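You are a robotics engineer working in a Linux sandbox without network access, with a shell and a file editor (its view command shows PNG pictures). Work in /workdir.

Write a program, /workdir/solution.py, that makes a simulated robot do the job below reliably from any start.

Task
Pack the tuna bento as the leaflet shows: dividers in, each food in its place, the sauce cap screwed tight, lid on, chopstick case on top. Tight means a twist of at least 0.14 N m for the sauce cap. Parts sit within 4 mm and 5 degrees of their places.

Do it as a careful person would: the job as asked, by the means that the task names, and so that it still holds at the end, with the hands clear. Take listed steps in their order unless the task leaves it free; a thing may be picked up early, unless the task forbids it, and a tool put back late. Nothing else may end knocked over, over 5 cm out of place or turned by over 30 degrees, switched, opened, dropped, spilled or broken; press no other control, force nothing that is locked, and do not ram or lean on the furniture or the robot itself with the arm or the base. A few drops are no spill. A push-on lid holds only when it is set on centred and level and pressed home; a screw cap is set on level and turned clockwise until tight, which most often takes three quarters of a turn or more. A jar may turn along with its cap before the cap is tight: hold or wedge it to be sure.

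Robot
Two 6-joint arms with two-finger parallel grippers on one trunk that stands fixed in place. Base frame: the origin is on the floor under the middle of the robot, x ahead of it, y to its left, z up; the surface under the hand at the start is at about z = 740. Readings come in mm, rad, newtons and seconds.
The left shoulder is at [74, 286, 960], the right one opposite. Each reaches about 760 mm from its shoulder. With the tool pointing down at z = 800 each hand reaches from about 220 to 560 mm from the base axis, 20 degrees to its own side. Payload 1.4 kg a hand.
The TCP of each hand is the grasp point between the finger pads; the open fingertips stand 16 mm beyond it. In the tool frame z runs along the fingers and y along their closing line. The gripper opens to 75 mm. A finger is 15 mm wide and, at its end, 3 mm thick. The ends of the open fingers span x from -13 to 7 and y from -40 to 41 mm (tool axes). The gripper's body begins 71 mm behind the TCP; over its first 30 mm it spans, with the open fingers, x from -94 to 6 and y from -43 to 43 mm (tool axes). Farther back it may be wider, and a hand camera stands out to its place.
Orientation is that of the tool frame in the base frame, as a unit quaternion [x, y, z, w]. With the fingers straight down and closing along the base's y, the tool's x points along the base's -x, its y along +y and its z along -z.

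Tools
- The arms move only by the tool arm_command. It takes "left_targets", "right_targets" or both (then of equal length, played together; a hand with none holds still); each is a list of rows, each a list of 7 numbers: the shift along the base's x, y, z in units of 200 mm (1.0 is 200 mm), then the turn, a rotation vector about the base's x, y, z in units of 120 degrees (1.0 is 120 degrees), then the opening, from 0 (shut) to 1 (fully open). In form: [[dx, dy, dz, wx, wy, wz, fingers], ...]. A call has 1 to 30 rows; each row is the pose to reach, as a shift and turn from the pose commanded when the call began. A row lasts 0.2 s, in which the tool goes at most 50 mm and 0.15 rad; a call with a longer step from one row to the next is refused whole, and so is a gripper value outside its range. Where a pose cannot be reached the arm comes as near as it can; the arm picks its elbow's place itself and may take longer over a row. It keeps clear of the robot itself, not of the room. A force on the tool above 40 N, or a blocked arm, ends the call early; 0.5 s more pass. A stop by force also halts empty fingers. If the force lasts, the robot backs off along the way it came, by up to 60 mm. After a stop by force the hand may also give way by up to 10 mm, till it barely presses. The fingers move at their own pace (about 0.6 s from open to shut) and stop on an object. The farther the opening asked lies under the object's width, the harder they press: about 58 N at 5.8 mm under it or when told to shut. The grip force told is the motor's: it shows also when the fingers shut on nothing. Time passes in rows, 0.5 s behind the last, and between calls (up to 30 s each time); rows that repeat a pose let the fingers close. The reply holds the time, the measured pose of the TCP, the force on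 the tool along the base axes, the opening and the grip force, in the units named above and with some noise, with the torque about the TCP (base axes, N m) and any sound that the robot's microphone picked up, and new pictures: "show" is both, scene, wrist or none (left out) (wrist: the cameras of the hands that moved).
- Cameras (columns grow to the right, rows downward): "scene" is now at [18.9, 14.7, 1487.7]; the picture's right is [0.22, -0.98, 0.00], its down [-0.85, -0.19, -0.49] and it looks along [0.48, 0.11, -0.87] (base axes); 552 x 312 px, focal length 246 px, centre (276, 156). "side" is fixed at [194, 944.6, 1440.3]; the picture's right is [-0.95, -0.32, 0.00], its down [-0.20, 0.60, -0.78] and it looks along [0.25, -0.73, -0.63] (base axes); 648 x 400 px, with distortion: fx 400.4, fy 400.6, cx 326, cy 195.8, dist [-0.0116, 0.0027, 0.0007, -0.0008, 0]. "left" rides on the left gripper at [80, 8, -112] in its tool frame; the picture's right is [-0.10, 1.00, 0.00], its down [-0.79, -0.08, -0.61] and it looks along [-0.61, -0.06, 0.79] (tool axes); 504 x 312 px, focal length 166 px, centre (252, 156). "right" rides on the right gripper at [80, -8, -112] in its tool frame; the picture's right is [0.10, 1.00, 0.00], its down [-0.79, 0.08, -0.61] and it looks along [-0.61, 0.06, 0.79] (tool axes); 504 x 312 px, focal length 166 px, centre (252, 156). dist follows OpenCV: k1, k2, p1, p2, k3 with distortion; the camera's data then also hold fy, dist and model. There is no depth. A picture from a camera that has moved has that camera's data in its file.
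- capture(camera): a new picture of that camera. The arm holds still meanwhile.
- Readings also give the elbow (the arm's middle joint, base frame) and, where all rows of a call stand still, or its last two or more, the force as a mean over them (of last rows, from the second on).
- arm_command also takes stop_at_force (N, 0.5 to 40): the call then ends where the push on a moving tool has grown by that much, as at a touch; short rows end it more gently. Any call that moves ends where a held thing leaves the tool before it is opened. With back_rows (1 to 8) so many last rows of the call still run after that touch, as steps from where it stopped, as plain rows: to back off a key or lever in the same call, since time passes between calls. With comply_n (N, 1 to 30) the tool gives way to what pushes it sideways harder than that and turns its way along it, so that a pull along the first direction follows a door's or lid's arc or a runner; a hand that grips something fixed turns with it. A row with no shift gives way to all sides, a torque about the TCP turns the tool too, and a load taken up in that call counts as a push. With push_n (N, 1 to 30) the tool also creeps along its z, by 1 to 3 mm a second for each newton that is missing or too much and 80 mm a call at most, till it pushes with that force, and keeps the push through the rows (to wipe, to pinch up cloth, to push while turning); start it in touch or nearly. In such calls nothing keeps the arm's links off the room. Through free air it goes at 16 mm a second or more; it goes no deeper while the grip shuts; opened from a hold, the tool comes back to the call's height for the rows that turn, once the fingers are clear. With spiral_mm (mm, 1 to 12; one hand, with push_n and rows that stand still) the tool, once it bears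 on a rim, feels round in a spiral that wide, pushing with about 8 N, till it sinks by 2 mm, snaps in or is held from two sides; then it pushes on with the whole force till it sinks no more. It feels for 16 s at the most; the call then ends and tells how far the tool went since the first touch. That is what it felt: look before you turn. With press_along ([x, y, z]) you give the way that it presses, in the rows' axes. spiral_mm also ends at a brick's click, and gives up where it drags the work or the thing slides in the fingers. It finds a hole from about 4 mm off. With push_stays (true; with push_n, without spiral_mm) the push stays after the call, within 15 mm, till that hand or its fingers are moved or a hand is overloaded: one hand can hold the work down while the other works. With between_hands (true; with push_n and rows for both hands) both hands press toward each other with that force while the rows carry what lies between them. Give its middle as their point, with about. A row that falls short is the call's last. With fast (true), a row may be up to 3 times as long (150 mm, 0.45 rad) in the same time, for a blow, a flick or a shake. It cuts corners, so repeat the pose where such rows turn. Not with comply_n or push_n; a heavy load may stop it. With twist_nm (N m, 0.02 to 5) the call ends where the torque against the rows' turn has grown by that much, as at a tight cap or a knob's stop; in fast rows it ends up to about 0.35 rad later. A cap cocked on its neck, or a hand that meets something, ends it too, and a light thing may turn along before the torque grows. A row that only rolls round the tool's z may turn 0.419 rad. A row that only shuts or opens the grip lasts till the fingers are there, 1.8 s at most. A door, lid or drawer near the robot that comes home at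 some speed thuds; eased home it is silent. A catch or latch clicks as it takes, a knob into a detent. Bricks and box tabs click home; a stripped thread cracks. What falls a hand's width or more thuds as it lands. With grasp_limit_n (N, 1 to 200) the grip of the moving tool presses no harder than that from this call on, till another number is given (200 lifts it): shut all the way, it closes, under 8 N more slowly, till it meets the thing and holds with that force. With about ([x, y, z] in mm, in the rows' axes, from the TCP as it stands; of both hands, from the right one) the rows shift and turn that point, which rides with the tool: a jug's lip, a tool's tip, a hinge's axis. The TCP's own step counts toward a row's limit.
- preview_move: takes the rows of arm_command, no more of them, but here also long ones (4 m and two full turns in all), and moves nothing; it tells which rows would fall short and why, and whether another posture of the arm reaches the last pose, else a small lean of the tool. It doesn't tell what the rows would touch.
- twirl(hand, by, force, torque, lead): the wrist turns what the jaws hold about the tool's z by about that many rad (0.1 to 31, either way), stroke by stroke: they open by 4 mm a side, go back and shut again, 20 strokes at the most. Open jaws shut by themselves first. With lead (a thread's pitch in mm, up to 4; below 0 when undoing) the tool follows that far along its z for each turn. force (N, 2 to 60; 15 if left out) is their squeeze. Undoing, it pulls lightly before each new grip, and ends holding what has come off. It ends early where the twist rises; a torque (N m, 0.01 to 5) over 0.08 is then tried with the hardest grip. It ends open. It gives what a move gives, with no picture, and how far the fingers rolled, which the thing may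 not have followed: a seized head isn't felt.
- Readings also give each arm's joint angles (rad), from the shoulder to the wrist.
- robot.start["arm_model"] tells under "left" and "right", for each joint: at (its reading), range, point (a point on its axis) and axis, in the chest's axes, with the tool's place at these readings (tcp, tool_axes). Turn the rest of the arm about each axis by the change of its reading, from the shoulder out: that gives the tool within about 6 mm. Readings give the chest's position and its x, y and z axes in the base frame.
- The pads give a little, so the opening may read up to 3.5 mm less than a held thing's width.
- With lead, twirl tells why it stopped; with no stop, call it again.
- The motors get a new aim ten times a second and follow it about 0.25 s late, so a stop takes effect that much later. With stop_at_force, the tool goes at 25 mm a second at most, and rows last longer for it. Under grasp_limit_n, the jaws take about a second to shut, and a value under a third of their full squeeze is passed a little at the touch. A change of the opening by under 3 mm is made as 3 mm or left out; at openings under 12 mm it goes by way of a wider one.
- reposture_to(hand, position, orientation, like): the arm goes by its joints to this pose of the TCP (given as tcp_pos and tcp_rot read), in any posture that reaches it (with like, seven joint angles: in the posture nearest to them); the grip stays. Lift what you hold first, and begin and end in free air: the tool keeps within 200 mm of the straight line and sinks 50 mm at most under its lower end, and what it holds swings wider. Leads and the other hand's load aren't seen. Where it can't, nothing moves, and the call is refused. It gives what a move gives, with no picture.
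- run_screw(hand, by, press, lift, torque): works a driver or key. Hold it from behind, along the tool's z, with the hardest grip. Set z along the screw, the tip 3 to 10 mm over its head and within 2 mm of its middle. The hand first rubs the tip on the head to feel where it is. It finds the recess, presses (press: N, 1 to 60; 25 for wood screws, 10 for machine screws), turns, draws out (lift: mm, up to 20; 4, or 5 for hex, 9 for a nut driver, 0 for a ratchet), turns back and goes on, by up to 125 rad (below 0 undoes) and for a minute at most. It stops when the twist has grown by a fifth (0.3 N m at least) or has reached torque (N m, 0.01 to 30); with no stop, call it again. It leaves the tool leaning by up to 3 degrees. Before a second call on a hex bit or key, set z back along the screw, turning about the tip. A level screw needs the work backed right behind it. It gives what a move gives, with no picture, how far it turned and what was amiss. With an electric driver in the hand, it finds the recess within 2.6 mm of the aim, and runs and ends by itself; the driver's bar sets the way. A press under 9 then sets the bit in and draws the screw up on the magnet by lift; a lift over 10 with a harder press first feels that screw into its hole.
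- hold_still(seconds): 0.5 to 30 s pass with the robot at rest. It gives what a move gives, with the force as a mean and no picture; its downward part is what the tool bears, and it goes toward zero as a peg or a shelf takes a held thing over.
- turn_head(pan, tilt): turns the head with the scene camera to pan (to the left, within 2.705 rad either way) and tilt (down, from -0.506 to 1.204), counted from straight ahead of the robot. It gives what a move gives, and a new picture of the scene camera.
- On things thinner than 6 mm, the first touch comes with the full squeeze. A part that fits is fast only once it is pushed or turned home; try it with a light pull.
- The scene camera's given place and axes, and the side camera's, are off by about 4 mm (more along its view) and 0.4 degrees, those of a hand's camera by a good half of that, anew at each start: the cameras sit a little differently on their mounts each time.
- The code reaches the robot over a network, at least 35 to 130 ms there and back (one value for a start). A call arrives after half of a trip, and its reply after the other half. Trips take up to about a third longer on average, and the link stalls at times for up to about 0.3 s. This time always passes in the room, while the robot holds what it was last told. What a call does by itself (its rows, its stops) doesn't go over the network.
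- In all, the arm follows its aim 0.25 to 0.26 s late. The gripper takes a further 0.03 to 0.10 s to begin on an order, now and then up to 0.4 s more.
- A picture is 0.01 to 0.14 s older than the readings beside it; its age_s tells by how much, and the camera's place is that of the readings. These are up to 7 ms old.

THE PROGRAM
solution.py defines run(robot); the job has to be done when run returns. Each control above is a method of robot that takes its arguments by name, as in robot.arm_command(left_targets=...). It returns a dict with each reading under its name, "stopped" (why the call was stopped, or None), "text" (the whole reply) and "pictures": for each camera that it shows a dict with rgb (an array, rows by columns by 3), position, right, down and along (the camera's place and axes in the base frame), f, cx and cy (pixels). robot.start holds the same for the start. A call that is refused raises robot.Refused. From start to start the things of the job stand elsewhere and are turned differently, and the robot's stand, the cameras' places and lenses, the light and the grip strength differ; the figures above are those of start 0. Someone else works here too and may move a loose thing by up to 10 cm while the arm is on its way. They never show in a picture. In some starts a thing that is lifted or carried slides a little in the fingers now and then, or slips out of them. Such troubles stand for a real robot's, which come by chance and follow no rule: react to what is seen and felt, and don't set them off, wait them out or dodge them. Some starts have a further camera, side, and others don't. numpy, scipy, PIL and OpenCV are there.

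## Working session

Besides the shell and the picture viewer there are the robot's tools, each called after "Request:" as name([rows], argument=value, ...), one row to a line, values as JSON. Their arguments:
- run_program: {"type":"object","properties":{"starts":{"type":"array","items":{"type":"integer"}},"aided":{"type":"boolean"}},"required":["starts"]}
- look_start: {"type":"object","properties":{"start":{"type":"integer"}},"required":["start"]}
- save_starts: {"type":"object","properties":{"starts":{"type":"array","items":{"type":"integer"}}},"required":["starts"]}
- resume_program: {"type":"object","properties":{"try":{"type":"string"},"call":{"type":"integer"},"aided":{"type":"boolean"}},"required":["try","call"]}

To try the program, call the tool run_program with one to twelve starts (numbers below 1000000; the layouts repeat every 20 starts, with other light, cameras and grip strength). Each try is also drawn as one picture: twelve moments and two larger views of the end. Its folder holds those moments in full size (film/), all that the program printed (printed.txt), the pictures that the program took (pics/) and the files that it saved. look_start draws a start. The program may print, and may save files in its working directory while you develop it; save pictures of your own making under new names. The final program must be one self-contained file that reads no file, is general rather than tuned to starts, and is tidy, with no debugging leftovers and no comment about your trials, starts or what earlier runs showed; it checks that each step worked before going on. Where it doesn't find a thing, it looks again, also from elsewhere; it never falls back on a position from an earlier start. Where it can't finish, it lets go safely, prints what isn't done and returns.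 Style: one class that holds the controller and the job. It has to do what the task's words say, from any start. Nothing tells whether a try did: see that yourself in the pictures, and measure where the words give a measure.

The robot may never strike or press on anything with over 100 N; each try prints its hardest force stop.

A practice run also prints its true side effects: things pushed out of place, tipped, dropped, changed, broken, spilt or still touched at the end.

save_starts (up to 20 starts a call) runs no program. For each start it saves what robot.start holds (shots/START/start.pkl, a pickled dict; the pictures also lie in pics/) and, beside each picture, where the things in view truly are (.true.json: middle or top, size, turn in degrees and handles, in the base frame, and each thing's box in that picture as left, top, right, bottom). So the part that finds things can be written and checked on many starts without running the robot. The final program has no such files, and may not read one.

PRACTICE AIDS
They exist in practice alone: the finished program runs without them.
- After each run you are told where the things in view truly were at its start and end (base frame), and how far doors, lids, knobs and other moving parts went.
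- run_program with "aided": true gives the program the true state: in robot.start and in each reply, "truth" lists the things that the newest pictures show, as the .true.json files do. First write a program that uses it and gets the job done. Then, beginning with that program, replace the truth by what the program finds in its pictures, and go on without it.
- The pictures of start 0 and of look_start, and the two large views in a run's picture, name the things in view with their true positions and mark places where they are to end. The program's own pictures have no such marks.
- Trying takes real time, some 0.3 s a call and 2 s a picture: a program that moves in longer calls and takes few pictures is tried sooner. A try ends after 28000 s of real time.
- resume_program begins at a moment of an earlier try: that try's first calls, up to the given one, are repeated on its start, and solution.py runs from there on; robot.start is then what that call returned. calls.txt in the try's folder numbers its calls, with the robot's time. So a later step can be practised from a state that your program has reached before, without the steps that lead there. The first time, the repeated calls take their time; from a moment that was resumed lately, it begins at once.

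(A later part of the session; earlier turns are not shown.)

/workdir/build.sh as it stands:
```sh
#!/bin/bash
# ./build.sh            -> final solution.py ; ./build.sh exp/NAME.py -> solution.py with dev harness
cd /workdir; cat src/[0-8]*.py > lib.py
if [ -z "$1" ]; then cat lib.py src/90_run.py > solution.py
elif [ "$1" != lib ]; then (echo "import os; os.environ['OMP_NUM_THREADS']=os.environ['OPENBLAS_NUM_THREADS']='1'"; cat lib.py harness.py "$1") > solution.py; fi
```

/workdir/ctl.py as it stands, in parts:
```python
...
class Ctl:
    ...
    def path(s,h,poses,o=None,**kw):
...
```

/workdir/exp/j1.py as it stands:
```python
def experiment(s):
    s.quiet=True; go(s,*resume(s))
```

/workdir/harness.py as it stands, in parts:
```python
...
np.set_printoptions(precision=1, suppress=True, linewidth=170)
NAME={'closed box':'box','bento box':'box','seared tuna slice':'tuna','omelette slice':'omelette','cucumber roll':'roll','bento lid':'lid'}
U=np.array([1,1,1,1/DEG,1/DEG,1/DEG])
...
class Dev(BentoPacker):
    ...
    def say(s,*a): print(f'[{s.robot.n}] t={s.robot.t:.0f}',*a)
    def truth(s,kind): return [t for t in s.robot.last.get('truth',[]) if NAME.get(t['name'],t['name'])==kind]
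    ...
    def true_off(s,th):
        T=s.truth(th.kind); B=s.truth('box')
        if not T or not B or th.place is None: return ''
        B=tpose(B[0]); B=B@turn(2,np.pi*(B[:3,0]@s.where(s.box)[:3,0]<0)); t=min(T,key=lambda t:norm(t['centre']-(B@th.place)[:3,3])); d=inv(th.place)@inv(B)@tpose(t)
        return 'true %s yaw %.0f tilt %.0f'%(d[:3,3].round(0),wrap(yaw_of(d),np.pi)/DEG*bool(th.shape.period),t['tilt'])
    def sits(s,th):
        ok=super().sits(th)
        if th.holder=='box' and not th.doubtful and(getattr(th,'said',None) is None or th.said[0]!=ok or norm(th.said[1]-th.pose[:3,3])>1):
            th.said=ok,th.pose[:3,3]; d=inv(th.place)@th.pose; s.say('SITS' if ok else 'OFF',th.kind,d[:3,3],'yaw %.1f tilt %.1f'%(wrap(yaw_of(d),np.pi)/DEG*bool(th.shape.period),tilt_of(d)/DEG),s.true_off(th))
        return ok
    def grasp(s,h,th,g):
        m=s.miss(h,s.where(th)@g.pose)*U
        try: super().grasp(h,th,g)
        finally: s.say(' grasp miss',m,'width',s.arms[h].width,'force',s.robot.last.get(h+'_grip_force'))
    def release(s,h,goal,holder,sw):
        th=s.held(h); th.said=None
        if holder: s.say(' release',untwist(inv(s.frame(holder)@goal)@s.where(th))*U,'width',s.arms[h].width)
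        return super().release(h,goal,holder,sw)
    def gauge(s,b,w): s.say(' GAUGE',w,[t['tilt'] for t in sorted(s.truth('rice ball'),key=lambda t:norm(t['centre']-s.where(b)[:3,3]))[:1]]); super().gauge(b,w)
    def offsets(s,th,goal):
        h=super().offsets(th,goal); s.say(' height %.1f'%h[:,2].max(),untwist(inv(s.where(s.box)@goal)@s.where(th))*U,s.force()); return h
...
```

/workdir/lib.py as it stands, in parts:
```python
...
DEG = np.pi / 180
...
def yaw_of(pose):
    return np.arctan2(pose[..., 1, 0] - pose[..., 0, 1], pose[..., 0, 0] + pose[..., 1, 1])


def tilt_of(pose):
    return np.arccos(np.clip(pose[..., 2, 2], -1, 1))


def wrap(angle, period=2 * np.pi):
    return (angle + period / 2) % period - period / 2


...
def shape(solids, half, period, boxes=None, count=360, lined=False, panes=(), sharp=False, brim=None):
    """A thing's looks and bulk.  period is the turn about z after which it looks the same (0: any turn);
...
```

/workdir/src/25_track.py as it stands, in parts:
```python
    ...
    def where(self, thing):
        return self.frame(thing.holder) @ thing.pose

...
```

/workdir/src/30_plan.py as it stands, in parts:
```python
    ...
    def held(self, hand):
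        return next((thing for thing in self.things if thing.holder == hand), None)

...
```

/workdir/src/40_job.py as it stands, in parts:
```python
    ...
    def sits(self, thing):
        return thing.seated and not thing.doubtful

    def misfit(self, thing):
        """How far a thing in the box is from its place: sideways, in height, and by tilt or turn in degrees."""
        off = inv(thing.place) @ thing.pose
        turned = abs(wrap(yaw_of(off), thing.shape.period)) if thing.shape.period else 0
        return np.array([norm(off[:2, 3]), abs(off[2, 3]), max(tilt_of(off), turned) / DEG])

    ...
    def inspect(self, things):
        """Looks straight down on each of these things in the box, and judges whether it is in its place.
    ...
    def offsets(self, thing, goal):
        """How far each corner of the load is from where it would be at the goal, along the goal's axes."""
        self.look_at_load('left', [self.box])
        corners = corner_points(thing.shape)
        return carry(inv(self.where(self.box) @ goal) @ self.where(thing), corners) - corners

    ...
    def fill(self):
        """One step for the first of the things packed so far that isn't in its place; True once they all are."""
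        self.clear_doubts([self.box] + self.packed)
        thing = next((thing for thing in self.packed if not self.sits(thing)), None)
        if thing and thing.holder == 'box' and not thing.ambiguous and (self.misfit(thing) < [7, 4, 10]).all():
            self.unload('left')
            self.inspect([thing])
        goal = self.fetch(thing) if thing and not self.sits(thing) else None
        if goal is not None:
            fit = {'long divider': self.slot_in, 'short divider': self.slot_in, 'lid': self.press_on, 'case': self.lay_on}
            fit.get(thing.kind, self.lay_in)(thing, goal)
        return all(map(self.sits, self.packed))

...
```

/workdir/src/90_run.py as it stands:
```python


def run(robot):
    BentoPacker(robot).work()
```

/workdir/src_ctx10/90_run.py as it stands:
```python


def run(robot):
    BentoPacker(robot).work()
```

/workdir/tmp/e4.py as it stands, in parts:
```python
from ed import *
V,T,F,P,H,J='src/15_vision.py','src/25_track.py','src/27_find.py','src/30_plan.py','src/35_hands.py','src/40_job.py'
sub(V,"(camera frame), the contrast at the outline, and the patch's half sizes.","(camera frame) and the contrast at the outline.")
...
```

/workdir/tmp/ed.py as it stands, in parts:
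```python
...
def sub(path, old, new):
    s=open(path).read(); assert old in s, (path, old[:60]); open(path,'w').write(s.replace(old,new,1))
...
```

```bash
cd /workdir && cat tmp/ed.py && cat > tmp/e5.py <<'EOF'
import sys; sys.path.insert(0,'tmp')
from ed import *
sub('src/40_job.py', """        if thing and thing.holder == 'box' and not thing.ambiguous and (self.misfit(thing) < [7, 4, 10]).all():
""", """        loose = thing and thing.holder == 'box' and not thing.ambiguous and (thing.shape.small or thing is self.case)
        if loose and (self.misfit(thing) < [7, 4, 10]).all():
""")
s=open('harness.py').read()
a=s.index("    def sits(s,th):"); b=s.index("    def grasp(s,h,th,g):")
s=s[:a]+'''    def inspect(s,things):
        for th in things:
            super().inspect([th]); d=inv(th.place)@th.pose
            s.say('SITS' if s.sits(th) else 'OFF',th.kind,d[:3,3],'yaw %.1f tilt %.1f'%(wrap(yaw_of(d),np.pi)/DEG*bool(th.shape.period),tilt_of(d)/DEG),'doubt'*th.doubtful,s.true_off(th))
'''+s[b:]
a=s.index("    def gauge(s,b,w):"); b=s.index("    def offsets(s,th,goal):")
s=s[:a]+'''    def gauge(s,b,g,w): s.say(' GAUGE',b.kind,w,g.width,[t['tilt'] for t in sorted(s.truth(b.kind),key=lambda t:norm(t['centre']-s.where(b)[:3,3]))[:1]]); super().gauge(b,g,w)
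'''+s[b:]
s=s.replace("NAME={'closed box':'box',","NAME={'closed box':'box',").replace("th=s.held(h); th.said=None\n","th=s.held(h)\n")
s=s.replace("""'width',s.arms[h].width)
        return super().release""","""'width',s.arms[h].width,s.true_off(th))
        return super().release""")
open('harness.py','w').write(s)
EOF
python tmp/e5.py && ./build.sh lib && cat mock.py | head -80
```

```text
import os; os.chdir('/workdir')
def sub(path, old, new):
    s=open(path).read(); assert old in s, (path, old[:60]); open(path,'w').write(s.replace(old,new,1))
def between(path, a, b, new):
    s=open(path).read(); i=s.index(a); j=s.index(b,i) if b else len(s); open(path,'w').write(s[:i]+new+s[j:])
"""kinematic mock: python mock.py START...  (runs solution.py with vision stubbed)"""
import os,sys,pickle,json,time; os.environ['OMP_NUM_THREADS']=os.environ['OPENBLAS_NUM_THREADS']='1'
sys.path.insert(0,'/workdir'); os.makedirs('/workdir/tmp/mock',exist_ok=True); os.chdir('/workdir/tmp/mock')
import solution as S; from solution import *
class Mock:
    class Refused(Exception): pass
    def __init__(s,n):
        s.start=pickle.load(open(f'/workdir/shots/{n}/start.pkl','rb')); s.t=0; s.n=n
        s.start['truth']=pickle.load(open('/workdir/tmp/truths.pkl','rb'))[n]
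        p=S.BentoPacker(SimpleNamespace(start=s.start)); s.cmd={h:a.q.copy() for h,a in p.arms.items()}; s.q={h:q.copy() for h,q in s.cmd.items()}; s.w={h:75. for h in SIDE}; s.want=0
    def reply(s):
        r=dict(t=s.t,stopped=None,pictures={},text='')
        for h,q in s.q.items():
            k=SIDE[h]; r[h+'_joint angles']=[-k*q[0],q[1],0,q[2],q[3],k*q[4]+np.pi/2,k*q[5]]; r[h+'_tcp_pos']=forward(h,q)[:3,3]; r[h+'_width']=s.w[h]; r[h+'_ft_force']=[0,0,0]; r[h+'_torque']=[0,0,0]
        return r
    def reposture_to(s,hand,position,orientation):
        T=shift(*position); T[:3,:3]=Rotation.from_quat(orientation).as_matrix(); s.cmd[hand]=inverse(hand,T); s.t+=.8; return s.reply()
    def arm_command(s,**kw):
        for h in SIDE:
            rows=np.array(kw.get(h+'_targets',[]))
            if len(rows):
                T0=forward(h,s.cmd[h]); prev=T0; s.t+=.2*len(rows)+.6
                for r in rows:
                    T=twist(np.r_[0,0,0,r[3:6]*120*DEG])@T0; T[:3,3]=T0[:3,3]+r[:3]*200; d=untwist(inv(prev)@T); prev=T
                    assert norm(d[:3])<=50 and norm(d[3:])<=.15,d
                    q=s.cmd[h]=inverse(h,T); q=q+JOINT_SINK; lag=friction_lag(h,q); s.q[h]=np.clip(s.q[h],q-lag,q+lag)
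                    assert joint_margin(q)>-.03,('out of reach',h,q)
                s.w[h]=r[6]*75 or s.want
        return s.reply()
    def capture(s,camera): s.t+=.3; return dict(pictures={camera:None})
    def turn_head(s,**k): return s.reply()
    def twirl(s,**k): return s.reply()
    def hold_still(s,**k): return s.reply()
S.MOCK=True
S.Dev.view_of=lambda s,c,p:SimpleNamespace(hand=c,q=s.arms[c].q,slack=s.arms[c].slack,n=0)
S.Dev.observe=lambda s,v,t,*a,**k:True
S.Dev.shown=lambda s,v,t:0
def look_for(s,thing,*a): thing.doubtful=False; return True
S.Dev.look_for=look_for
_f=S.Dev.face_fan
S.Dev.face_fan=lambda s:True
S.Dev.twist_tight=lambda s,t:True
_g=S.Dev.grasp
def grasp(s,hand,thing,grip): s.robot._r.want=27.5 if getattr(thing,'lies',0) and grip.width<40 else min(grip.width,37 if 'closed' in thing.kind else 99); return _g(s,hand,thing,grip)
S.Dev.grasp=grasp
def survey(s):
    n=s.robot._r.n; arms=s.arms; s.load(f'/workdir/runs/{"023" if n<10 else "024"}_start{n}/survey.state'); s.arms=arms
    for a in arms.values(): a.margin=15
    for h in SIDE: s.arms[h].errors[:]=0
    T=s.robot.start['truth']; off=s.dividers[0].pose[:3,3]-[t for t in T if t['name']=='long divider'][0]['centre']; off[2]=0
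    for th in s.things[1:3]+s.things[6:]:
        if th.pose is None: th.pose=shift(430,-300,767.8)@turn(1,np.pi/2)
        th.pose=shift(*-off)@th.pose; th.tumbled=False
    keep={id(t):t.pose for t in s.things}; s.from_truth(); s.set_room(s.dividers[0].pose@turn(2,np.pi/2))
    s.pot.pose=shift(*s.pot.pose[:2,3],767.8 if n in(11,18) else 764.5)@turn(1,np.pi/2*(n in(11,18)))
    for th in s.things[6:17]:
        t=min(s.truth(th.kind),key=lambda t:norm(t['centre']-th.pose[:3,3])); b=s.beyond_board(th.pose[:3,3]); out=unit(s.beyond_board(th.pose[:3,3]+np.eye(3))-b)
        if t['tilt']==90 and th.kind=='rice ball': continue
        if t['tilt']==90 and th.kind=='tuna': th.pose=th.pose@turn(1,np.pi/2)
        elif t['tilt']: th.pose[:3,:3]=Rotation.from_rotvec(t['tilt']*DEG*np.cross([0,0,1],out)).as_matrix()@th.pose[:3,:3]
    for th in s.things:
        if th.kind=='rice ball' and s.beyond_board(th.pose[:3,3])>-14:
            a=th.pose[:3,0]@s.outward(th.pose[:3,3]); th.ambiguous=abs(a)>.45; th.pose=th.pose@turn(2,np.pi*(a<0)); th.lies=min(s.truth(th.kind),key=lambda t:norm(t['centre']-th.pose[:3,3]))['tilt']==90
    for h in SIDE: s.park(h)
S.Dev.survey=survey
if __name__=='__main__':
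    for n in sys.argv[1:]:
        t0=time.time(); m=Mock(int(n)); print('== start',n); S.run(m); print(f'   sim {m.t:.0f} s, cpu {time.time()-t0:.0f} s')
```

```bash
cd /workdir && cat src/15_vision.py src/16_room.py src/17_match.py
```

```text
# ---------------------------------------------------------------- pictures

LEVELS = 44
CELL = 3.0
OPPONENT = np.array([[0.7, -0.7, 0], [0.4, 0.4, -0.8], [0.23, 0.23, 0.23]], np.float32)


def colour_features(rgb):
    total = rgb.sum(-1) + 30
    return 100 * np.stack([np.log(total / 480), (rgb[..., 0] - rgb[..., 1]) / total,
                           (rgb[..., 1] - rgb[..., 2]) / total], -1)


def colour_table():
    """For each material and colour bin: from 1 (looks like it) to -1 (looks like something else)."""
    level = (np.arange(LEVELS) + 0.5)**2 * 400 / LEVELS**2
    features = colour_features(np.c_[tuple(grid(level, level, level))])
    fits = []
    for values in COLOURS.values():
        mean, spread, (ya, yb, ab) = np.reshape(values, (3, 3))
        cov = np.outer(spread, spread) * [[1, ya, yb], [ya, 1, ab], [yb, ab, 1]] + np.diag([0, 0.4, 0.4])
        away = features - mean
        fits.append(-4 * np.log1p((away @ inv(cov) * away).sum(1) / 5) - np.log(np.linalg.det(cov)) / 2)
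    fits = np.array(fits)
    rivals = [np.delete(fits, k, 0).max(0).clip(-13) for k in range(len(fits))]
    table = np.clip((fits - rivals + 1.2) / 2.5, -1, 1).astype(np.float32)
    glossy = [table[[MATERIALS.index(name) for name in names]].max(0) for names in GLOSSY.values()]
    red, dark, glare = glossy[0], glossy[-2], np.minimum(glossy[-1], 0.1)
    return np.r_[table, glossy, [np.maximum(dark, glare), 0.6 * dark.clip(0), *[np.maximum(red, glare)] * 2]]


LIKENESS = colour_table()


def board_balance(pixels):
    """Gains that give the board its usual hue, from pixels most of which show it; None if they are too few."""
    pixels = pixels[(pixels[:, 1] > 50) & (pixels[:, 0] < 252)] + 1.0
    hue = pixels / pixels[:, 1:2] / [1.105, 1, 0.765]
    hue = hue[(abs(hue[:, 0] - 1) < 0.2) & (abs(hue[:, 2] - 1) < 0.25)]
    if len(hue) < 150:
        return None
    return 1 / np.median(hue[hue[:, 0] < np.quantile(hue[:, 0], 0.25) + 0.04], 0)


def make_view(picture):
    pose = shift(*picture['position'])
    pose[:3, :3] = Rotation.from_matrix(np.c_[picture['right'], picture['down'], picture['along']]).as_matrix()
    return SimpleNamespace(pose=pose, hand=None, f=picture['f'], centre=np.array([picture['cx'], picture['cy']]) - 0.5,
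                           bins=picture['rgb'].reshape(-1, 3), free=np.ones(picture['rgb'].shape[:2], np.uint8))


def develop(view, rgb, gains):
    """Evens out light and colour cast, and sorts the pixels into colour bins."""
    rgb = rgb.astype(np.float32) * (gains * 105 / rgb.mean()).astype(np.float32)
    level = np.minimum(np.sqrt(cv2.GaussianBlur(rgb, (0, 0), 0.5) / 400) * LEVELS, LEVELS - 1).astype(np.int32)
    view.bins = level.reshape(-1, 3) @ np.array([LEVELS**2, LEVELS, 1], np.int32)
    view.colour = cv2.GaussianBlur(rgb @ OPPONENT.T, (0, 0), 0.6)


def project(view, points):
    """Pixels of points given in the camera's frame."""
    return points[..., :2] / np.maximum(points[..., 2:], 1) * view.f + view.centre


def look_up(view, pixels):
    """Colour bins at these pixels, and whether the pixels show the room rather than the hand."""
    rows, columns = view.free.shape
    u, v = np.moveaxis((pixels + 0.5).astype(np.int32), -1, 0)
    inside = (u > 0) & (u < columns - 1) & (v > 0) & (v < rows - 1)
    index = np.where(inside, v * columns + u, 0)
    return view.bins[index], inside & (view.free.ravel()[index] > 0)


def mask_hand(view, opening):
    """Marks the pixels that the view's own fingers and gripper cover."""
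    to_camera = inv(CAMERA_MOUNT[view.hand])
    parts = [finger[(finger[:, 2] <= top) & (finger[:, 2] >= top - 30)]
             for finger in finger_points(opening, 6) for top in (16, -2, -26, -44)]
    for part in parts + [np.c_[tuple(grid([-94, 8], [-48, 48], [-69, -101]))]]:
        hull = cv2.convexHull(project(view, carry(to_camera, part)).round().astype(np.int32))
        cv2.fillConvexPoly(view.free, hull, 0)
        cv2.polylines(view.free, [hull], True, 0, 7)


def hidden(eye, points, blocks):
    """Which points lie behind one of the blocks, which are (inverse poses, half sizes)."""
    into, half = blocks
    if not len(half):
        return np.zeros(len(points), bool)
    start = carry(into, eye[None])
    ray = carry(into, points) - start + 1e-9
    enter, leave = (-np.sign(ray) * half[:, None] - start) / ray, (np.sign(ray) * half[:, None] - start) / ray
    enter, leave = enter.max(-1), leave.min(-1)
    return ((enter < leave) & (enter > 0) & (enter < 1 - 2.5 / norm(ray, axis=-1))).any(0)


def behind_wall(shape, pose, points):
    """Which of a lined shape's points its own walls hide."""
    walls = shape.boxes[:None if shape.lined else 0]
    return hidden(inv(pose)[:3, 3], points, (shift(*-walls[:, 0].T), walls[:, 1] - 1))


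def agreement(view, shape, poses, blocks):
    """How many pixels speak for each pose less those against it, and how many pixels the shape covers in view.

    poses and blocks are in the camera's frame; what is hidden is judged at the first pose.
    """
    points = carry(poses[0], shape.points)
    keep = (shape.normal[shape.face] @ poses[0, :3, :3].T * unit(points)).sum(1) < 0.45
    keep[keep] = ~hidden(np.zeros(3), points[keep], blocks)
    keep &= ~behind_wall(shape, poses[0], shape.points)
    poses, face = poses.astype(np.float32), shape.face[keep]
    points = carry(poses, shape.points[keep].astype(np.float32))
    normals = shape.normal[face].astype(np.float32) @ np.swapaxes(poses[:, :3, :3], 1, 2)
    bins, seen = look_up(view, project(view, points))
    cover = np.maximum(-np.einsum('pnk,pnk->pn', normals, points), 0) / np.maximum(points[..., 2], 30)**3
    cover = cover * (seen & (points[..., 2] > 30)) * shape.patch * view.f**2
    return (cover * LIKENESS[shape.material[face], bins]).sum(1), cover.sum(1)


def search(view, shape, pose, cov, blocks, rng, rounds=5, count=160):
    """The pose near this one (camera frame; cov in the shape's own) that the colours speak for most.

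    Returns the pose, the agreeing area in square mm and the share of the visible area that agrees.
    """
    def rate(steps):
        return np.array(agreement(view, shape, pose @ twist(steps), blocks)) * (max(pose[2, 3], 30) / view.f)**2

    size = 4 * np.prod(np.sort(shape.half)[1:])
    root = np.linalg.cholesky(cov + 1e-10 * np.eye(6))
    mean, spread = np.zeros(6), 1.3 * np.eye(6)
    for _ in range(rounds):
        draws = np.vstack([mean, mean + rng.standard_normal((count, 6)) @ spread.T])
        merit = 40 * rate(draws @ root.T)[0] / size - (draws**2).sum(1) / 2
        best = draws[np.argsort(-merit)[:count // 10]]
        mean = np.average(best, 0, np.linspace(1, 0.1, len(best)))
        spread = np.linalg.cholesky(np.cov(best.T) + 0.1 * spread @ spread.T)
    area, cover = rate((root @ mean)[None])[:, 0]
    return pose @ twist(root @ mean), area, area / max(cover, 0.15 * size)


def edge_points(view, shape, pose, blocks):
    """Points along the edges that show at this pose, their normals in the picture, and the faces on either side."""
    facing = ((inv(pose)[:3, 3] - shape.middle) * shape.normal).sum(1) > 0
    sides = np.where(facing[shape.sides[:, :1]], shape.sides, shape.sides[:, ::-1])
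    crease = facing[sides[:, 1]] | shape.lined
    shows = facing[sides[:, 0]] & (~crease | (np.diff(shape.material[sides])[:, 0] != 0))
    length = np.cumsum(norm(shape.ends[:, 1] - shape.ends[:, 0], axis=1) * shows)
    count = int(np.clip(length[-1] / 2, 2, 240))
    along = (np.arange(count) + 0.5) / count * length[-1]
    edge = np.searchsorted(length, along)
    tangent = unit(shape.ends[edge, 1] - shape.ends[edge, 0])
    points = shape.ends[edge, 1] - tangent * (length[edge] - along)[:, None]
    seen = carry(pose, points)
    pixels = project(view, seen)
    normal = unit(project(view, carry(pose, points + tangent)) - pixels)[:, ::-1] * [1, -1]
    inward = project(view, carry(pose, points + unit(shape.middle[sides[edge, 0]] - points))) - pixels
    normal *= -np.sign((inward * normal).sum(1, keepdims=True))
    keep = look_up(view, pixels)[1] & (seen[:, 2] > 30) & ~hidden(np.zeros(3), seen, blocks)
    keep &= ~behind_wall(shape, pose, points)
    return points[keep], pixels[keep], normal[keep], shape.material[sides[edge[keep]]], crease[edge[keep]]


def find_edges(view, shape, pixels, normal, materials, crease, reach, sharp=False):
    """Offset of the picture's edge along each normal, and its weight.

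    The materials' likeness tells roughly where the edge is; the steepest change of colour tells exactly.
    With sharp, any strong change of colour counts too: shade and mirroring disguise the materials.
    A ridge is lighter than what lies beside it, and a lining begins where the picture turns red.
    """
    steps = np.arange(-reach - 3, reach + 3.01, 0.5)
    line = (pixels[:, None] + normal[:, None] * steps[:, None]).astype(np.float32)
    bins, seen = look_up(view, line)
    colour = cv2.remap(view.colour, line[..., 0], line[..., 1], cv2.INTER_CUBIC, borderMode=cv2.BORDER_REPLICATE)
    belongs = np.where(crease[:, None], (LIKENESS[materials[:, :1], bins] - LIKENESS[materials[:, 1:], bins]) / 2,
                       LIKENESS[np.unique(shape.material)[:, None, None], bins].max(0))
    drop = sum(belongs[:, 6 - k:len(steps) - 6 - k] - belongs[:, 6 + k:len(steps) - 6 + k] for k in (1, 2, 3, 4)) / 8
    if sharp:
        contrast = norm(colour[:, 3:-9] - colour[:, 9:-3], axis=2) / (colour[:, 6:-6, 2] + 15)
        drop = np.maximum(drop, 0.3 * drop) + 0.7 * np.tanh(contrast / 0.4)
    ridge = (materials == MATERIALS.index('ridge')) @ [1, -1]
    light = np.log(colour[..., 2].clip(0) + 15) * ridge[:, None]
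    drop = np.where(ridge[:, None], np.tanh((light[:, 3:-9] - light[:, 9:-3]) / 0.3), drop)
    rows = np.arange(len(pixels))[:, None]
    rough = (drop * (1 - 0.3 * (steps[6:-6] / reach)**2)).argmax(1)[:, None] + 6
    near = colour[rows, rough + np.arange(-6, 7)]
    change = near[:, 2:5].sum(1) - near[:, 8:11].sum(1)
    if shape.lined:
        change = np.where(ridge[:, None], ridge[:, None] * [0, 0.5, 1], [-1, 0, 0])
    profile = (near * unit(change)[:, None]).sum(-1)
    slope = profile[:, :-4] - profile[:, 4:]
    peak = slope[:, 1:-1].argmax(1)[:, None] + 1
    before, top, after = slope[rows, peak + [-1, 0, 1]].T
    offset = steps[rough + peak - 4][:, 0] + (before - after) / 4 / np.minimum(before - 2 * top + after, -1e-3)
    good = (top > 4) & (top >= np.maximum(before, after)) & seen[rows, rough + [-3, 3]].all(1)
    good &= drop[rows, rough - 6][:, 0] > 0.25
    return np.where(good, offset, 0), good / (0.3 + abs(ridge) + 5 / np.maximum(top, 1))**2


def fit_edges(view, shape, pose, cov, blocks, reaches=(4, 3, 2, 2)):
    """Fits the shape's edges, starting from a pose (camera frame) that is known within cov.

    Returns the pose that the edges alone ask for, its information matrix and the share of edge points found.
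    A seventh unknown takes up how much blur widens the outline.
    """
    prior = np.zeros((7, 7))
    prior[:6, :6], prior[6, 6] = inv(cov + 1e-8 * np.eye(6)), 1 / 0.45**2
    state = np.zeros(7)
    for reach in reaches:
        now = pose @ twist(state[:6])
        points, pixels, normal, materials, crease = edge_points(view, shape, now, blocks)
        if len(points) < 12:
            return pose, np.zeros((6, 6)), 0.0
        offset, weight = find_edges(view, shape, pixels, normal, materials, crease, reach, shape.sharp)
        seen = carry(now, points)
        pull = np.c_[normal, -(normal * seen[:, :2]).sum(1) / seen[:, 2]] * view.f / seen[:, 2:] @ now[:3, :3]
        slopes = np.c_[pull, np.cross(points, pull), ~crease | shape.lined]
        wanted = offset + slopes[:, :6] @ state[:6]
        for _ in range(4):
            miss = wanted - slopes @ state
            weighted = slopes.T * weight * min(1, 60 / len(points)) / (1 + (miss / (0.25 * reach))**2)
            info, force = weighted @ slopes, weighted @ wanted
            state = np.linalg.solve(info + prior, force)
    hits, across = (weight > 0) & (abs(wanted - slopes @ state) < 0.9), abs(pull[:, 0]) > abs(pull[:, 1])
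    share = min([hits.mean()] + [1.4 * hits[some].mean() for some in (across, ~across) if shape.lined and some.sum() > 25])
    blur = info[:6, 6] / (info[6, 6] + prior[6, 6])
    info, force = info[:6, :6] - np.outer(blur, info[6, :6]), force[:6] - blur * force[6]
    return pose @ twist(np.linalg.solve(info + 1e-3 * prior[:6, :6], force + 1e-3 * prior[:6, :6] @ state[:6])), \
        info, share


def centre_on(view, shape, pose):
    """Centres the outline of a thing's top on the bright patch that a view from straight above shows there.

    Shade makes the patch smaller than the top, so all sides may lie inward by the same unknown amount.
    Returns the pose (camera frame) and the contrast at the outline.
    """
    x, y, _ = shape.half
    side, sign, along = grid(np.arange(4) * np.pi / 2, [-1, 1], np.linspace(0.3, 0.68, 6) * bool(shape.period))
    angle = side if shape.period else np.arange(48) * np.pi / 24
    normal = np.c_[np.cos(angle), np.sin(angle)]
    points = (normal + (sign * along)[:, None] * normal[:, ::-1]) * [x, y]
    levers = np.c_[normal, points[:, 0] * normal[:, 1] - points[:, 1] * normal[:, 0], -np.ones(48)]
    steps, green = np.arange(-14, 12, 0.25), view.colour @ inv(OPPONENT)[1]
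    lines = np.dstack([points[:, None] + normal[:, None] * steps[:, None], np.full((48, len(steps)), shape.brim)])
    for span in (6, 1.5):
        pixels = project(view, carry(pose, lines)).astype(np.float32)
        light = cv2.remap(green, pixels[..., 0], pixels[..., 1], cv2.INTER_CUBIC, borderMode=cv2.BORDER_REPLICATE)
        fall = np.tanh((np.roll(light, 4, 1) - np.roll(light, -4, 1)) / (1.2 * np.quantile(light[:, 40:56], 0.85) + 20))
        shifts = np.linspace(-span, span, 13)
        moves = np.c_[tuple(grid(shifts, shifts, shifts[::2] / 40 * bool(shape.period), np.arange(-0.5, 2.6, 0.5)))]
        scores = fall[np.arange(48), np.rint((moves @ levers.T - steps[0]) * 4).astype(int).clip(0, len(steps) - 1)].mean(1)
        dx, dy, yaw, _ = np.average(moves, 0, np.exp((scores - scores.max()) / 0.012))
        pose = pose @ shift(dx, dy) @ turn(2, yaw)
    return pose, scores.max()


# ---------------------------------------------------------------- distances

def distances(points, solids):
    """Distance of each point from the nearest solid (pose, half sizes, corner radius), up to 60 mm."""
    flat = points.reshape(-1, 3).astype(np.float32)
    least, low, high = np.full(len(flat), 60.0), flat.min(0, initial=1e4), flat.max(0, initial=-1e4)
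    for pose, half, corner in solids:
        middle, extent = pose[:3, 3], abs(pose[:3, :3]) @ half + 60
        if (middle - extent < high).all() and (middle + extent > low).all():
            near = np.flatnonzero(abs(flat[:, 2] - middle[2]) < extent[2])
            near = near[(abs(flat[near, :2] - middle[:2]) < extent[:2]).all(1)]
            x, y, z = (abs((flat[near] - middle) @ pose[:3, :3]) - half + [corner, corner, 0]).T
            side = np.hypot(x.clip(0), y.clip(0)) + np.minimum(np.maximum(x, y), 0) - corner
            gap = np.hypot(side.clip(0), z.clip(0)) + np.minimum(np.maximum(side, z), 0)
            least[near] = np.minimum(least[near], gap)
    return least.reshape(points.shape[:-1])


def hand_points(opening, step=5):
    """Balls (x, y, z, radius) that stand for the hand, in the tool's frame."""
    fingers = finger_points(opening, step).reshape(-1, 3)
    return np.r_[np.c_[fingers, np.zeros(len(fingers))], np.c_[BODY_POINTS, np.full(len(BODY_POINTS), 8)]]


def opened(balls, openings):
    """The points of a shut hand's balls, with the fingers moved to each of these openings."""
    sides = np.repeat([1, -1, 0], [(len(balls) - len(BODY_POINTS)) // 2] * 2 + [len(BODY_POINTS)])
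    return balls[:, :3] + sides[:, None] * [0, 0.5, 0] * openings[..., None, None]


def corner_points(shape, step=12):
    """Points along the edges of the shape's bulk."""
    x, y, z = shape.half
    if not shape.period:
        angle, height = grid(np.arange(16) * np.pi / 8, [-z, z])
        return np.c_[x * np.cos(angle), x * np.sin(angle), height]
    points = np.c_[tuple(grid(*(np.linspace(-1, 1, int(2 * half / step) + 2) for half in shape.half)))]
    return points[(abs(points) == 1).sum(1) >= 2] * shape.half


def straight(start, goal, step, slow=True):
    """Poses along a straight way, at most step mm apart, closer together towards the end."""
    way = untwist(inv(start) @ goal)
    count = max(norm(way[:3]) / step, norm(way[3:]) * 250 / step, 1)
    share = np.linspace(0, 1, int(count) + 2)[1:]
    return start @ twist((share * (1.6 - 0.6 * share) if slow else share)[:, None] * way)


def in_sight(hand, tools, points):
    """Which points the hand's camera sees beside the open fingers, at each of the tool's poses."""
    seen = carry(inv(tools @ CAMERA_MOUNT[hand]), points)
    u, v = np.moveaxis(seen[..., :2] / seen[..., 2:].clip(1), -1, 0)
    return (abs(u) < 1.3) & (abs(v) < 0.8) & ((v < -0.22) | (abs(u) > 0.8 + v) | (abs(u) < 0.1) & (v < 0.1))


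def covered(view, blocks):
    """A copy of the view in which these blocks (camera frame) count as not seen."""
    rows, columns = view.free.shape
    v, u = grid(np.arange(2, rows, 4), np.arange(2, columns, 4))
    behind = hidden(np.zeros(3), 2e3 * np.c_[(np.c_[u, v] - view.centre) / view.f, np.ones(len(u))], blocks)
    behind = cv2.resize(behind.reshape(rows // 4, -1).astype(np.uint8), (columns, rows))
    return SimpleNamespace(**{**vars(view), 'free': view.free * (1 - behind)})


def resting_turns(kind, tumbled):
    """The ways in which a thing may lie, upright first, each with the height of its middle.

    Things that look alike from above and below, or from all sides, have fewer ways that can be told apart.
    """
    shape = SHAPES[kind]
    x, y, z = shape.half
    ways = [(np.eye(4), z)]
    if shape.small and kind not in ('rice ball', 'omelette', 'cap'):
        ways += [(turn(1, np.pi / 2), x)] + [(turn(1, np.pi), z)] * (tumbled and kind != 'roll')
    if kind.endswith('divider') and tumbled:
        ways += [(turn(0, np.pi / 2), y)]
    return ways


def outline_share(view, shape, pose, blocks):
    """The share of the shape's edges that the picture shows at this pose (camera frame)."""
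    _, pixels, normal, materials, crease = edge_points(view, shape, pose, blocks)
    if len(pixels) < 8:
        return 0.0
    return np.mean(find_edges(view, shape, pixels, normal, materials, crease, 2)[1] > 0)


def matches(sights, shape, rest, ground, count):
    """Places and yaws at which the shape's top, turned by `rest`, matches the pictures best.

    ground is a grid of points, CELL apart, at the height of that top.
    """
    cells, points = ground.shape[:2], ground.reshape(-1, 3).astype(np.float32)
    upward = (shape.normal[shape.face] @ rest[2, :3]).clip(0)
    materials = np.unique(shape.material[shape.face[upward > 0.3]])
    maps, weights = np.zeros((len(materials), len(points)), np.float32), 1e-4
    for view, to_camera, _ in sights:
        seen = carry(to_camera.astype(np.float32), points)
        bins, free = look_up(view, project(view, seen))
        weight = free * (seen[:, 2] > 30) * (view.f / norm(seen, axis=1))**2 * (unit(seen) @ to_camera[:3, 2])**4
        maps, weights = maps + LIKENESS[materials[:, None], bins] * weight, weights + weight
    maps = ((maps - 1e-4) / weights).astype(np.float32).reshape(-1, *cells)
    maps -= np.array([cv2.GaussianBlur(each, (0, 0), 30 / CELL) for each in maps])
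    reach = int(norm(shape.half) / CELL) + 1
    span = shape.period if rest[2, 2]**2 > 0.5 else 2 * np.pi
    best, best_yaw = np.full(cells, -np.inf), np.zeros(cells)
    for yaw in np.arange(0, span + 1e-3, min(0.5, 6 / shape.half.max())):
        spots = (carry(turn(2, yaw) @ rest, shape.points)[:, :2] / CELL).round().astype(int) + reach
        score = 0
        for material, likeness in zip(materials, maps):
            kernel = np.zeros((2 * reach + 1,) * 2, np.float32)
            np.add.at(kernel, tuple(spots.T), upward * (shape.material[shape.face] == material) * shape.patch)
            score = score + cv2.filter2D(likeness, -1, kernel, borderType=cv2.BORDER_CONSTANT)
        best_yaw[score > best], best = yaw, np.maximum(best, score)
    found = []
    while len(found) < count and best.max() > 0:
        cell = np.unravel_index(best.argmax(), cells)
        found.append(shift(*ground[cell][:2]) @ turn(2, best_yaw[cell]) @ rest)
        best[norm(ground - ground[cell], axis=2) < 24] = 0
    return found
```

```bash
cd /workdir && sed -i "s/^S.Dev.shown=lambda s,v,t:0/S.Dev.shown=lambda s,v,t:0\nS.centre_on=lambda v,sh,p:(p,1)/" mock.py && ./build.sh exp/j1.py && (python mock.py 0 > tmp/m1.txt 2>&1 & python mock.py 5 > tmp/m2.txt 2>&1; wait; tail -25 tmp/m1.txt | cut -c1-180; tail -8 tmp/m2.txt | cut -c1-180; grep -c OFF tmp/m1.txt tmp/m2.txt)
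```

```text
                                                ~~~~~~~~~~~~~~~^^
  File "/workdir/solution.py", line 2426, in <lambda>
    def pack(*kinds): return lambda:[s.pack(k) for k in kinds]
                                     ~~~~~~^^^
  File "/workdir/solution.py", line 2290, in pack
    self.attempt(f'placing the {kind}', self.fill)
    ~~~~~~~~~~~~^^^^^^^^^^^^^^^^^^^^^^^^^^^^^^^^^^
  File "/workdir/solution.py", line 2269, in attempt
    if step(*arguments):
       ~~~~^^^^^^^^^^^^
  File "/workdir/solution.py", line 2262, in fill
    fit.get(thing.kind, self.lay_in)(thing, goal)
    ~~~~~~~~~~~~~~~~~~~~~~~~~~~~~~~~^^^^^^^^^^^^^
  File "/workdir/solution.py", line 1934, in lay_in
    self.inspect([thing] + [other for other in self.packed if other.shape.small and self.sits(other)
    ~~~~~~~~~~~~^^^^^^^^^^^^^^^^^^^^^^^^^^^^^^^^^^^^^^^^^^^^^^^^^^^^^^^^^^^^^^^^^^^^^^^^^^^^^^^^^^^^
                            and norm((other.place - thing.place)[:2, 3]) < 45])
                            ^^^^^^^^^^^^^^^^^^^^^^^^^^^^^^^^^^^^^^^^^^^^^^^^^^^
  File "/workdir/solution.py", line 2394, in inspect
    s.say('SITS' if s.sits(th) else 'OFF',th.kind,d[:3,3],'yaw %.1f tilt %.1f'%(wrap(yaw_of(d),np.pi)/DEG*bool(th.shape.period),tilt_of(d)/DEG),'doubt'*th.doubtful,s.true_off(th))
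                                                                                                                                                ~~~~~~~^~~~~~~~~~~~
TypeError: can't multiply sequence by non-int of type 'numpy.bool'

[484] t=846 done rice TypeError: can't multiply sequence by non-int of type 'numpy.bool' real 36 cpu 36
   sim 846 s, cpu 36 s
                            ^^^^^^^^^^^^^^^^^^^^^^^^^^^^^^^^^^^^^^^^^^^^^^^^^^^
  File "/workdir/solution.py", line 2394, in inspect
    s.say('SITS' if s.sits(th) else 'OFF',th.kind,d[:3,3],'yaw %.1f tilt %.1f'%(wrap(yaw_of(d),np.pi)/DEG*bool(th.shape.period),tilt_of(d)/DEG),'doubt'*th.doubtful,s.true_off(th))
                                                                                                                                                ~~~~~~~^~~~~~~~~~~~
TypeError: can't multiply sequence by non-int of type 'numpy.bool'

[154] t=248 done fan TypeError: can't multiply sequence by non-int of type 'numpy.bool' real 45 cpu 45
   sim 248 s, cpu 45 s
tmp/m1.txt:1
tmp/m2.txt:1
```

```bash
cd /workdir && sed -i "s/'doubt'\*th.doubtful/'doubt'*bool(th.doubtful)/" harness.py && ./build.sh exp/j1.py && (python mock.py 0 > tmp/m1.txt 2>&1 & python mock.py 5 > tmp/m2.txt 2>&1; wait; tail -12 tmp/m1.txt | cut -c1-180; tail -8 tmp/m2.txt | cut -c1-180; grep OFF tmp/m1.txt tmp/m2.txt; grep -v '^\[' tmp/m1.txt tmp/m2.txt | head)
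```

```text
[737] t=1305 PICK lid left [410.6 610.  751. ] tilt 0 tool tilt 0 askew 0 open 53/33 cost 0.0/0.1 -> [515.5 295.1 810. ] yaw 90 tilt 0
[744] t=1316  grasp miss [-0.  0. -0. -0. -0.  0.] width 33.0 force 0.1
[760] t=1348  release [ 0.  -0.  -5.9 -0.  -0.  -0. ] width 33.0 true [-120.  467.  -46.] yaw -2 tilt 0
[763] t=1352 state saved lid
[763] t=1352 ===== case
[763] t=1352 PICK case left [305.5 310.  759. ] tilt 0 tool tilt 0 askew 0 open 42/22 cost 0.5/0.6 -> [515.5 295.1 818. ] yaw -90 tilt 0
[771] t=1365  grasp miss [ 0.4  0.2 -0.1 -0.1  0.1  0. ] width 22.0 force 0.1
[784] t=1395  release [ 0.1 -0.4  1.1 -0.1 -0.  -0. ] width 22.0 
[788] t=1400 SITS case [ 0.1 -0.4  0. ] yaw -0.0 tilt 0.0  
[788] t=1400 state saved case
[788] t=1400 done case  real 47 cpu 47
   sim 1400 s, cpu 47 s
[743] t=1339 ===== case
[743] t=1339 PICK case left [355.5 310.  759. ] tilt 0 tool tilt 0 askew 0 open 30/22 cost 1.0/1.0 -> [475.6 355.  818. ] yaw 90 tilt 0
[751] t=1353  grasp miss [-0.   0.1 -0.  -0.  -0.   0. ] width 22.0 force 0.1
[763] t=1376  release [ 0.1  1.3  1.2  0.3 -0.   0. ] width 22.0 
[767] t=1381 SITS case [0.1 1.3 0. ] yaw 0.0 tilt 0.0  
[767] t=1381 state saved case
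[767] t=1381 done case  real 63 cpu 63
   sim 1381 s, cpu 63 s
tmp/m1.txt:== start 0
tmp/m1.txt:   sim 1400 s, cpu 47 s
tmp/m2.txt:== start 5
tmp/m2.txt:   sim 1381 s, cpu 63 s
```

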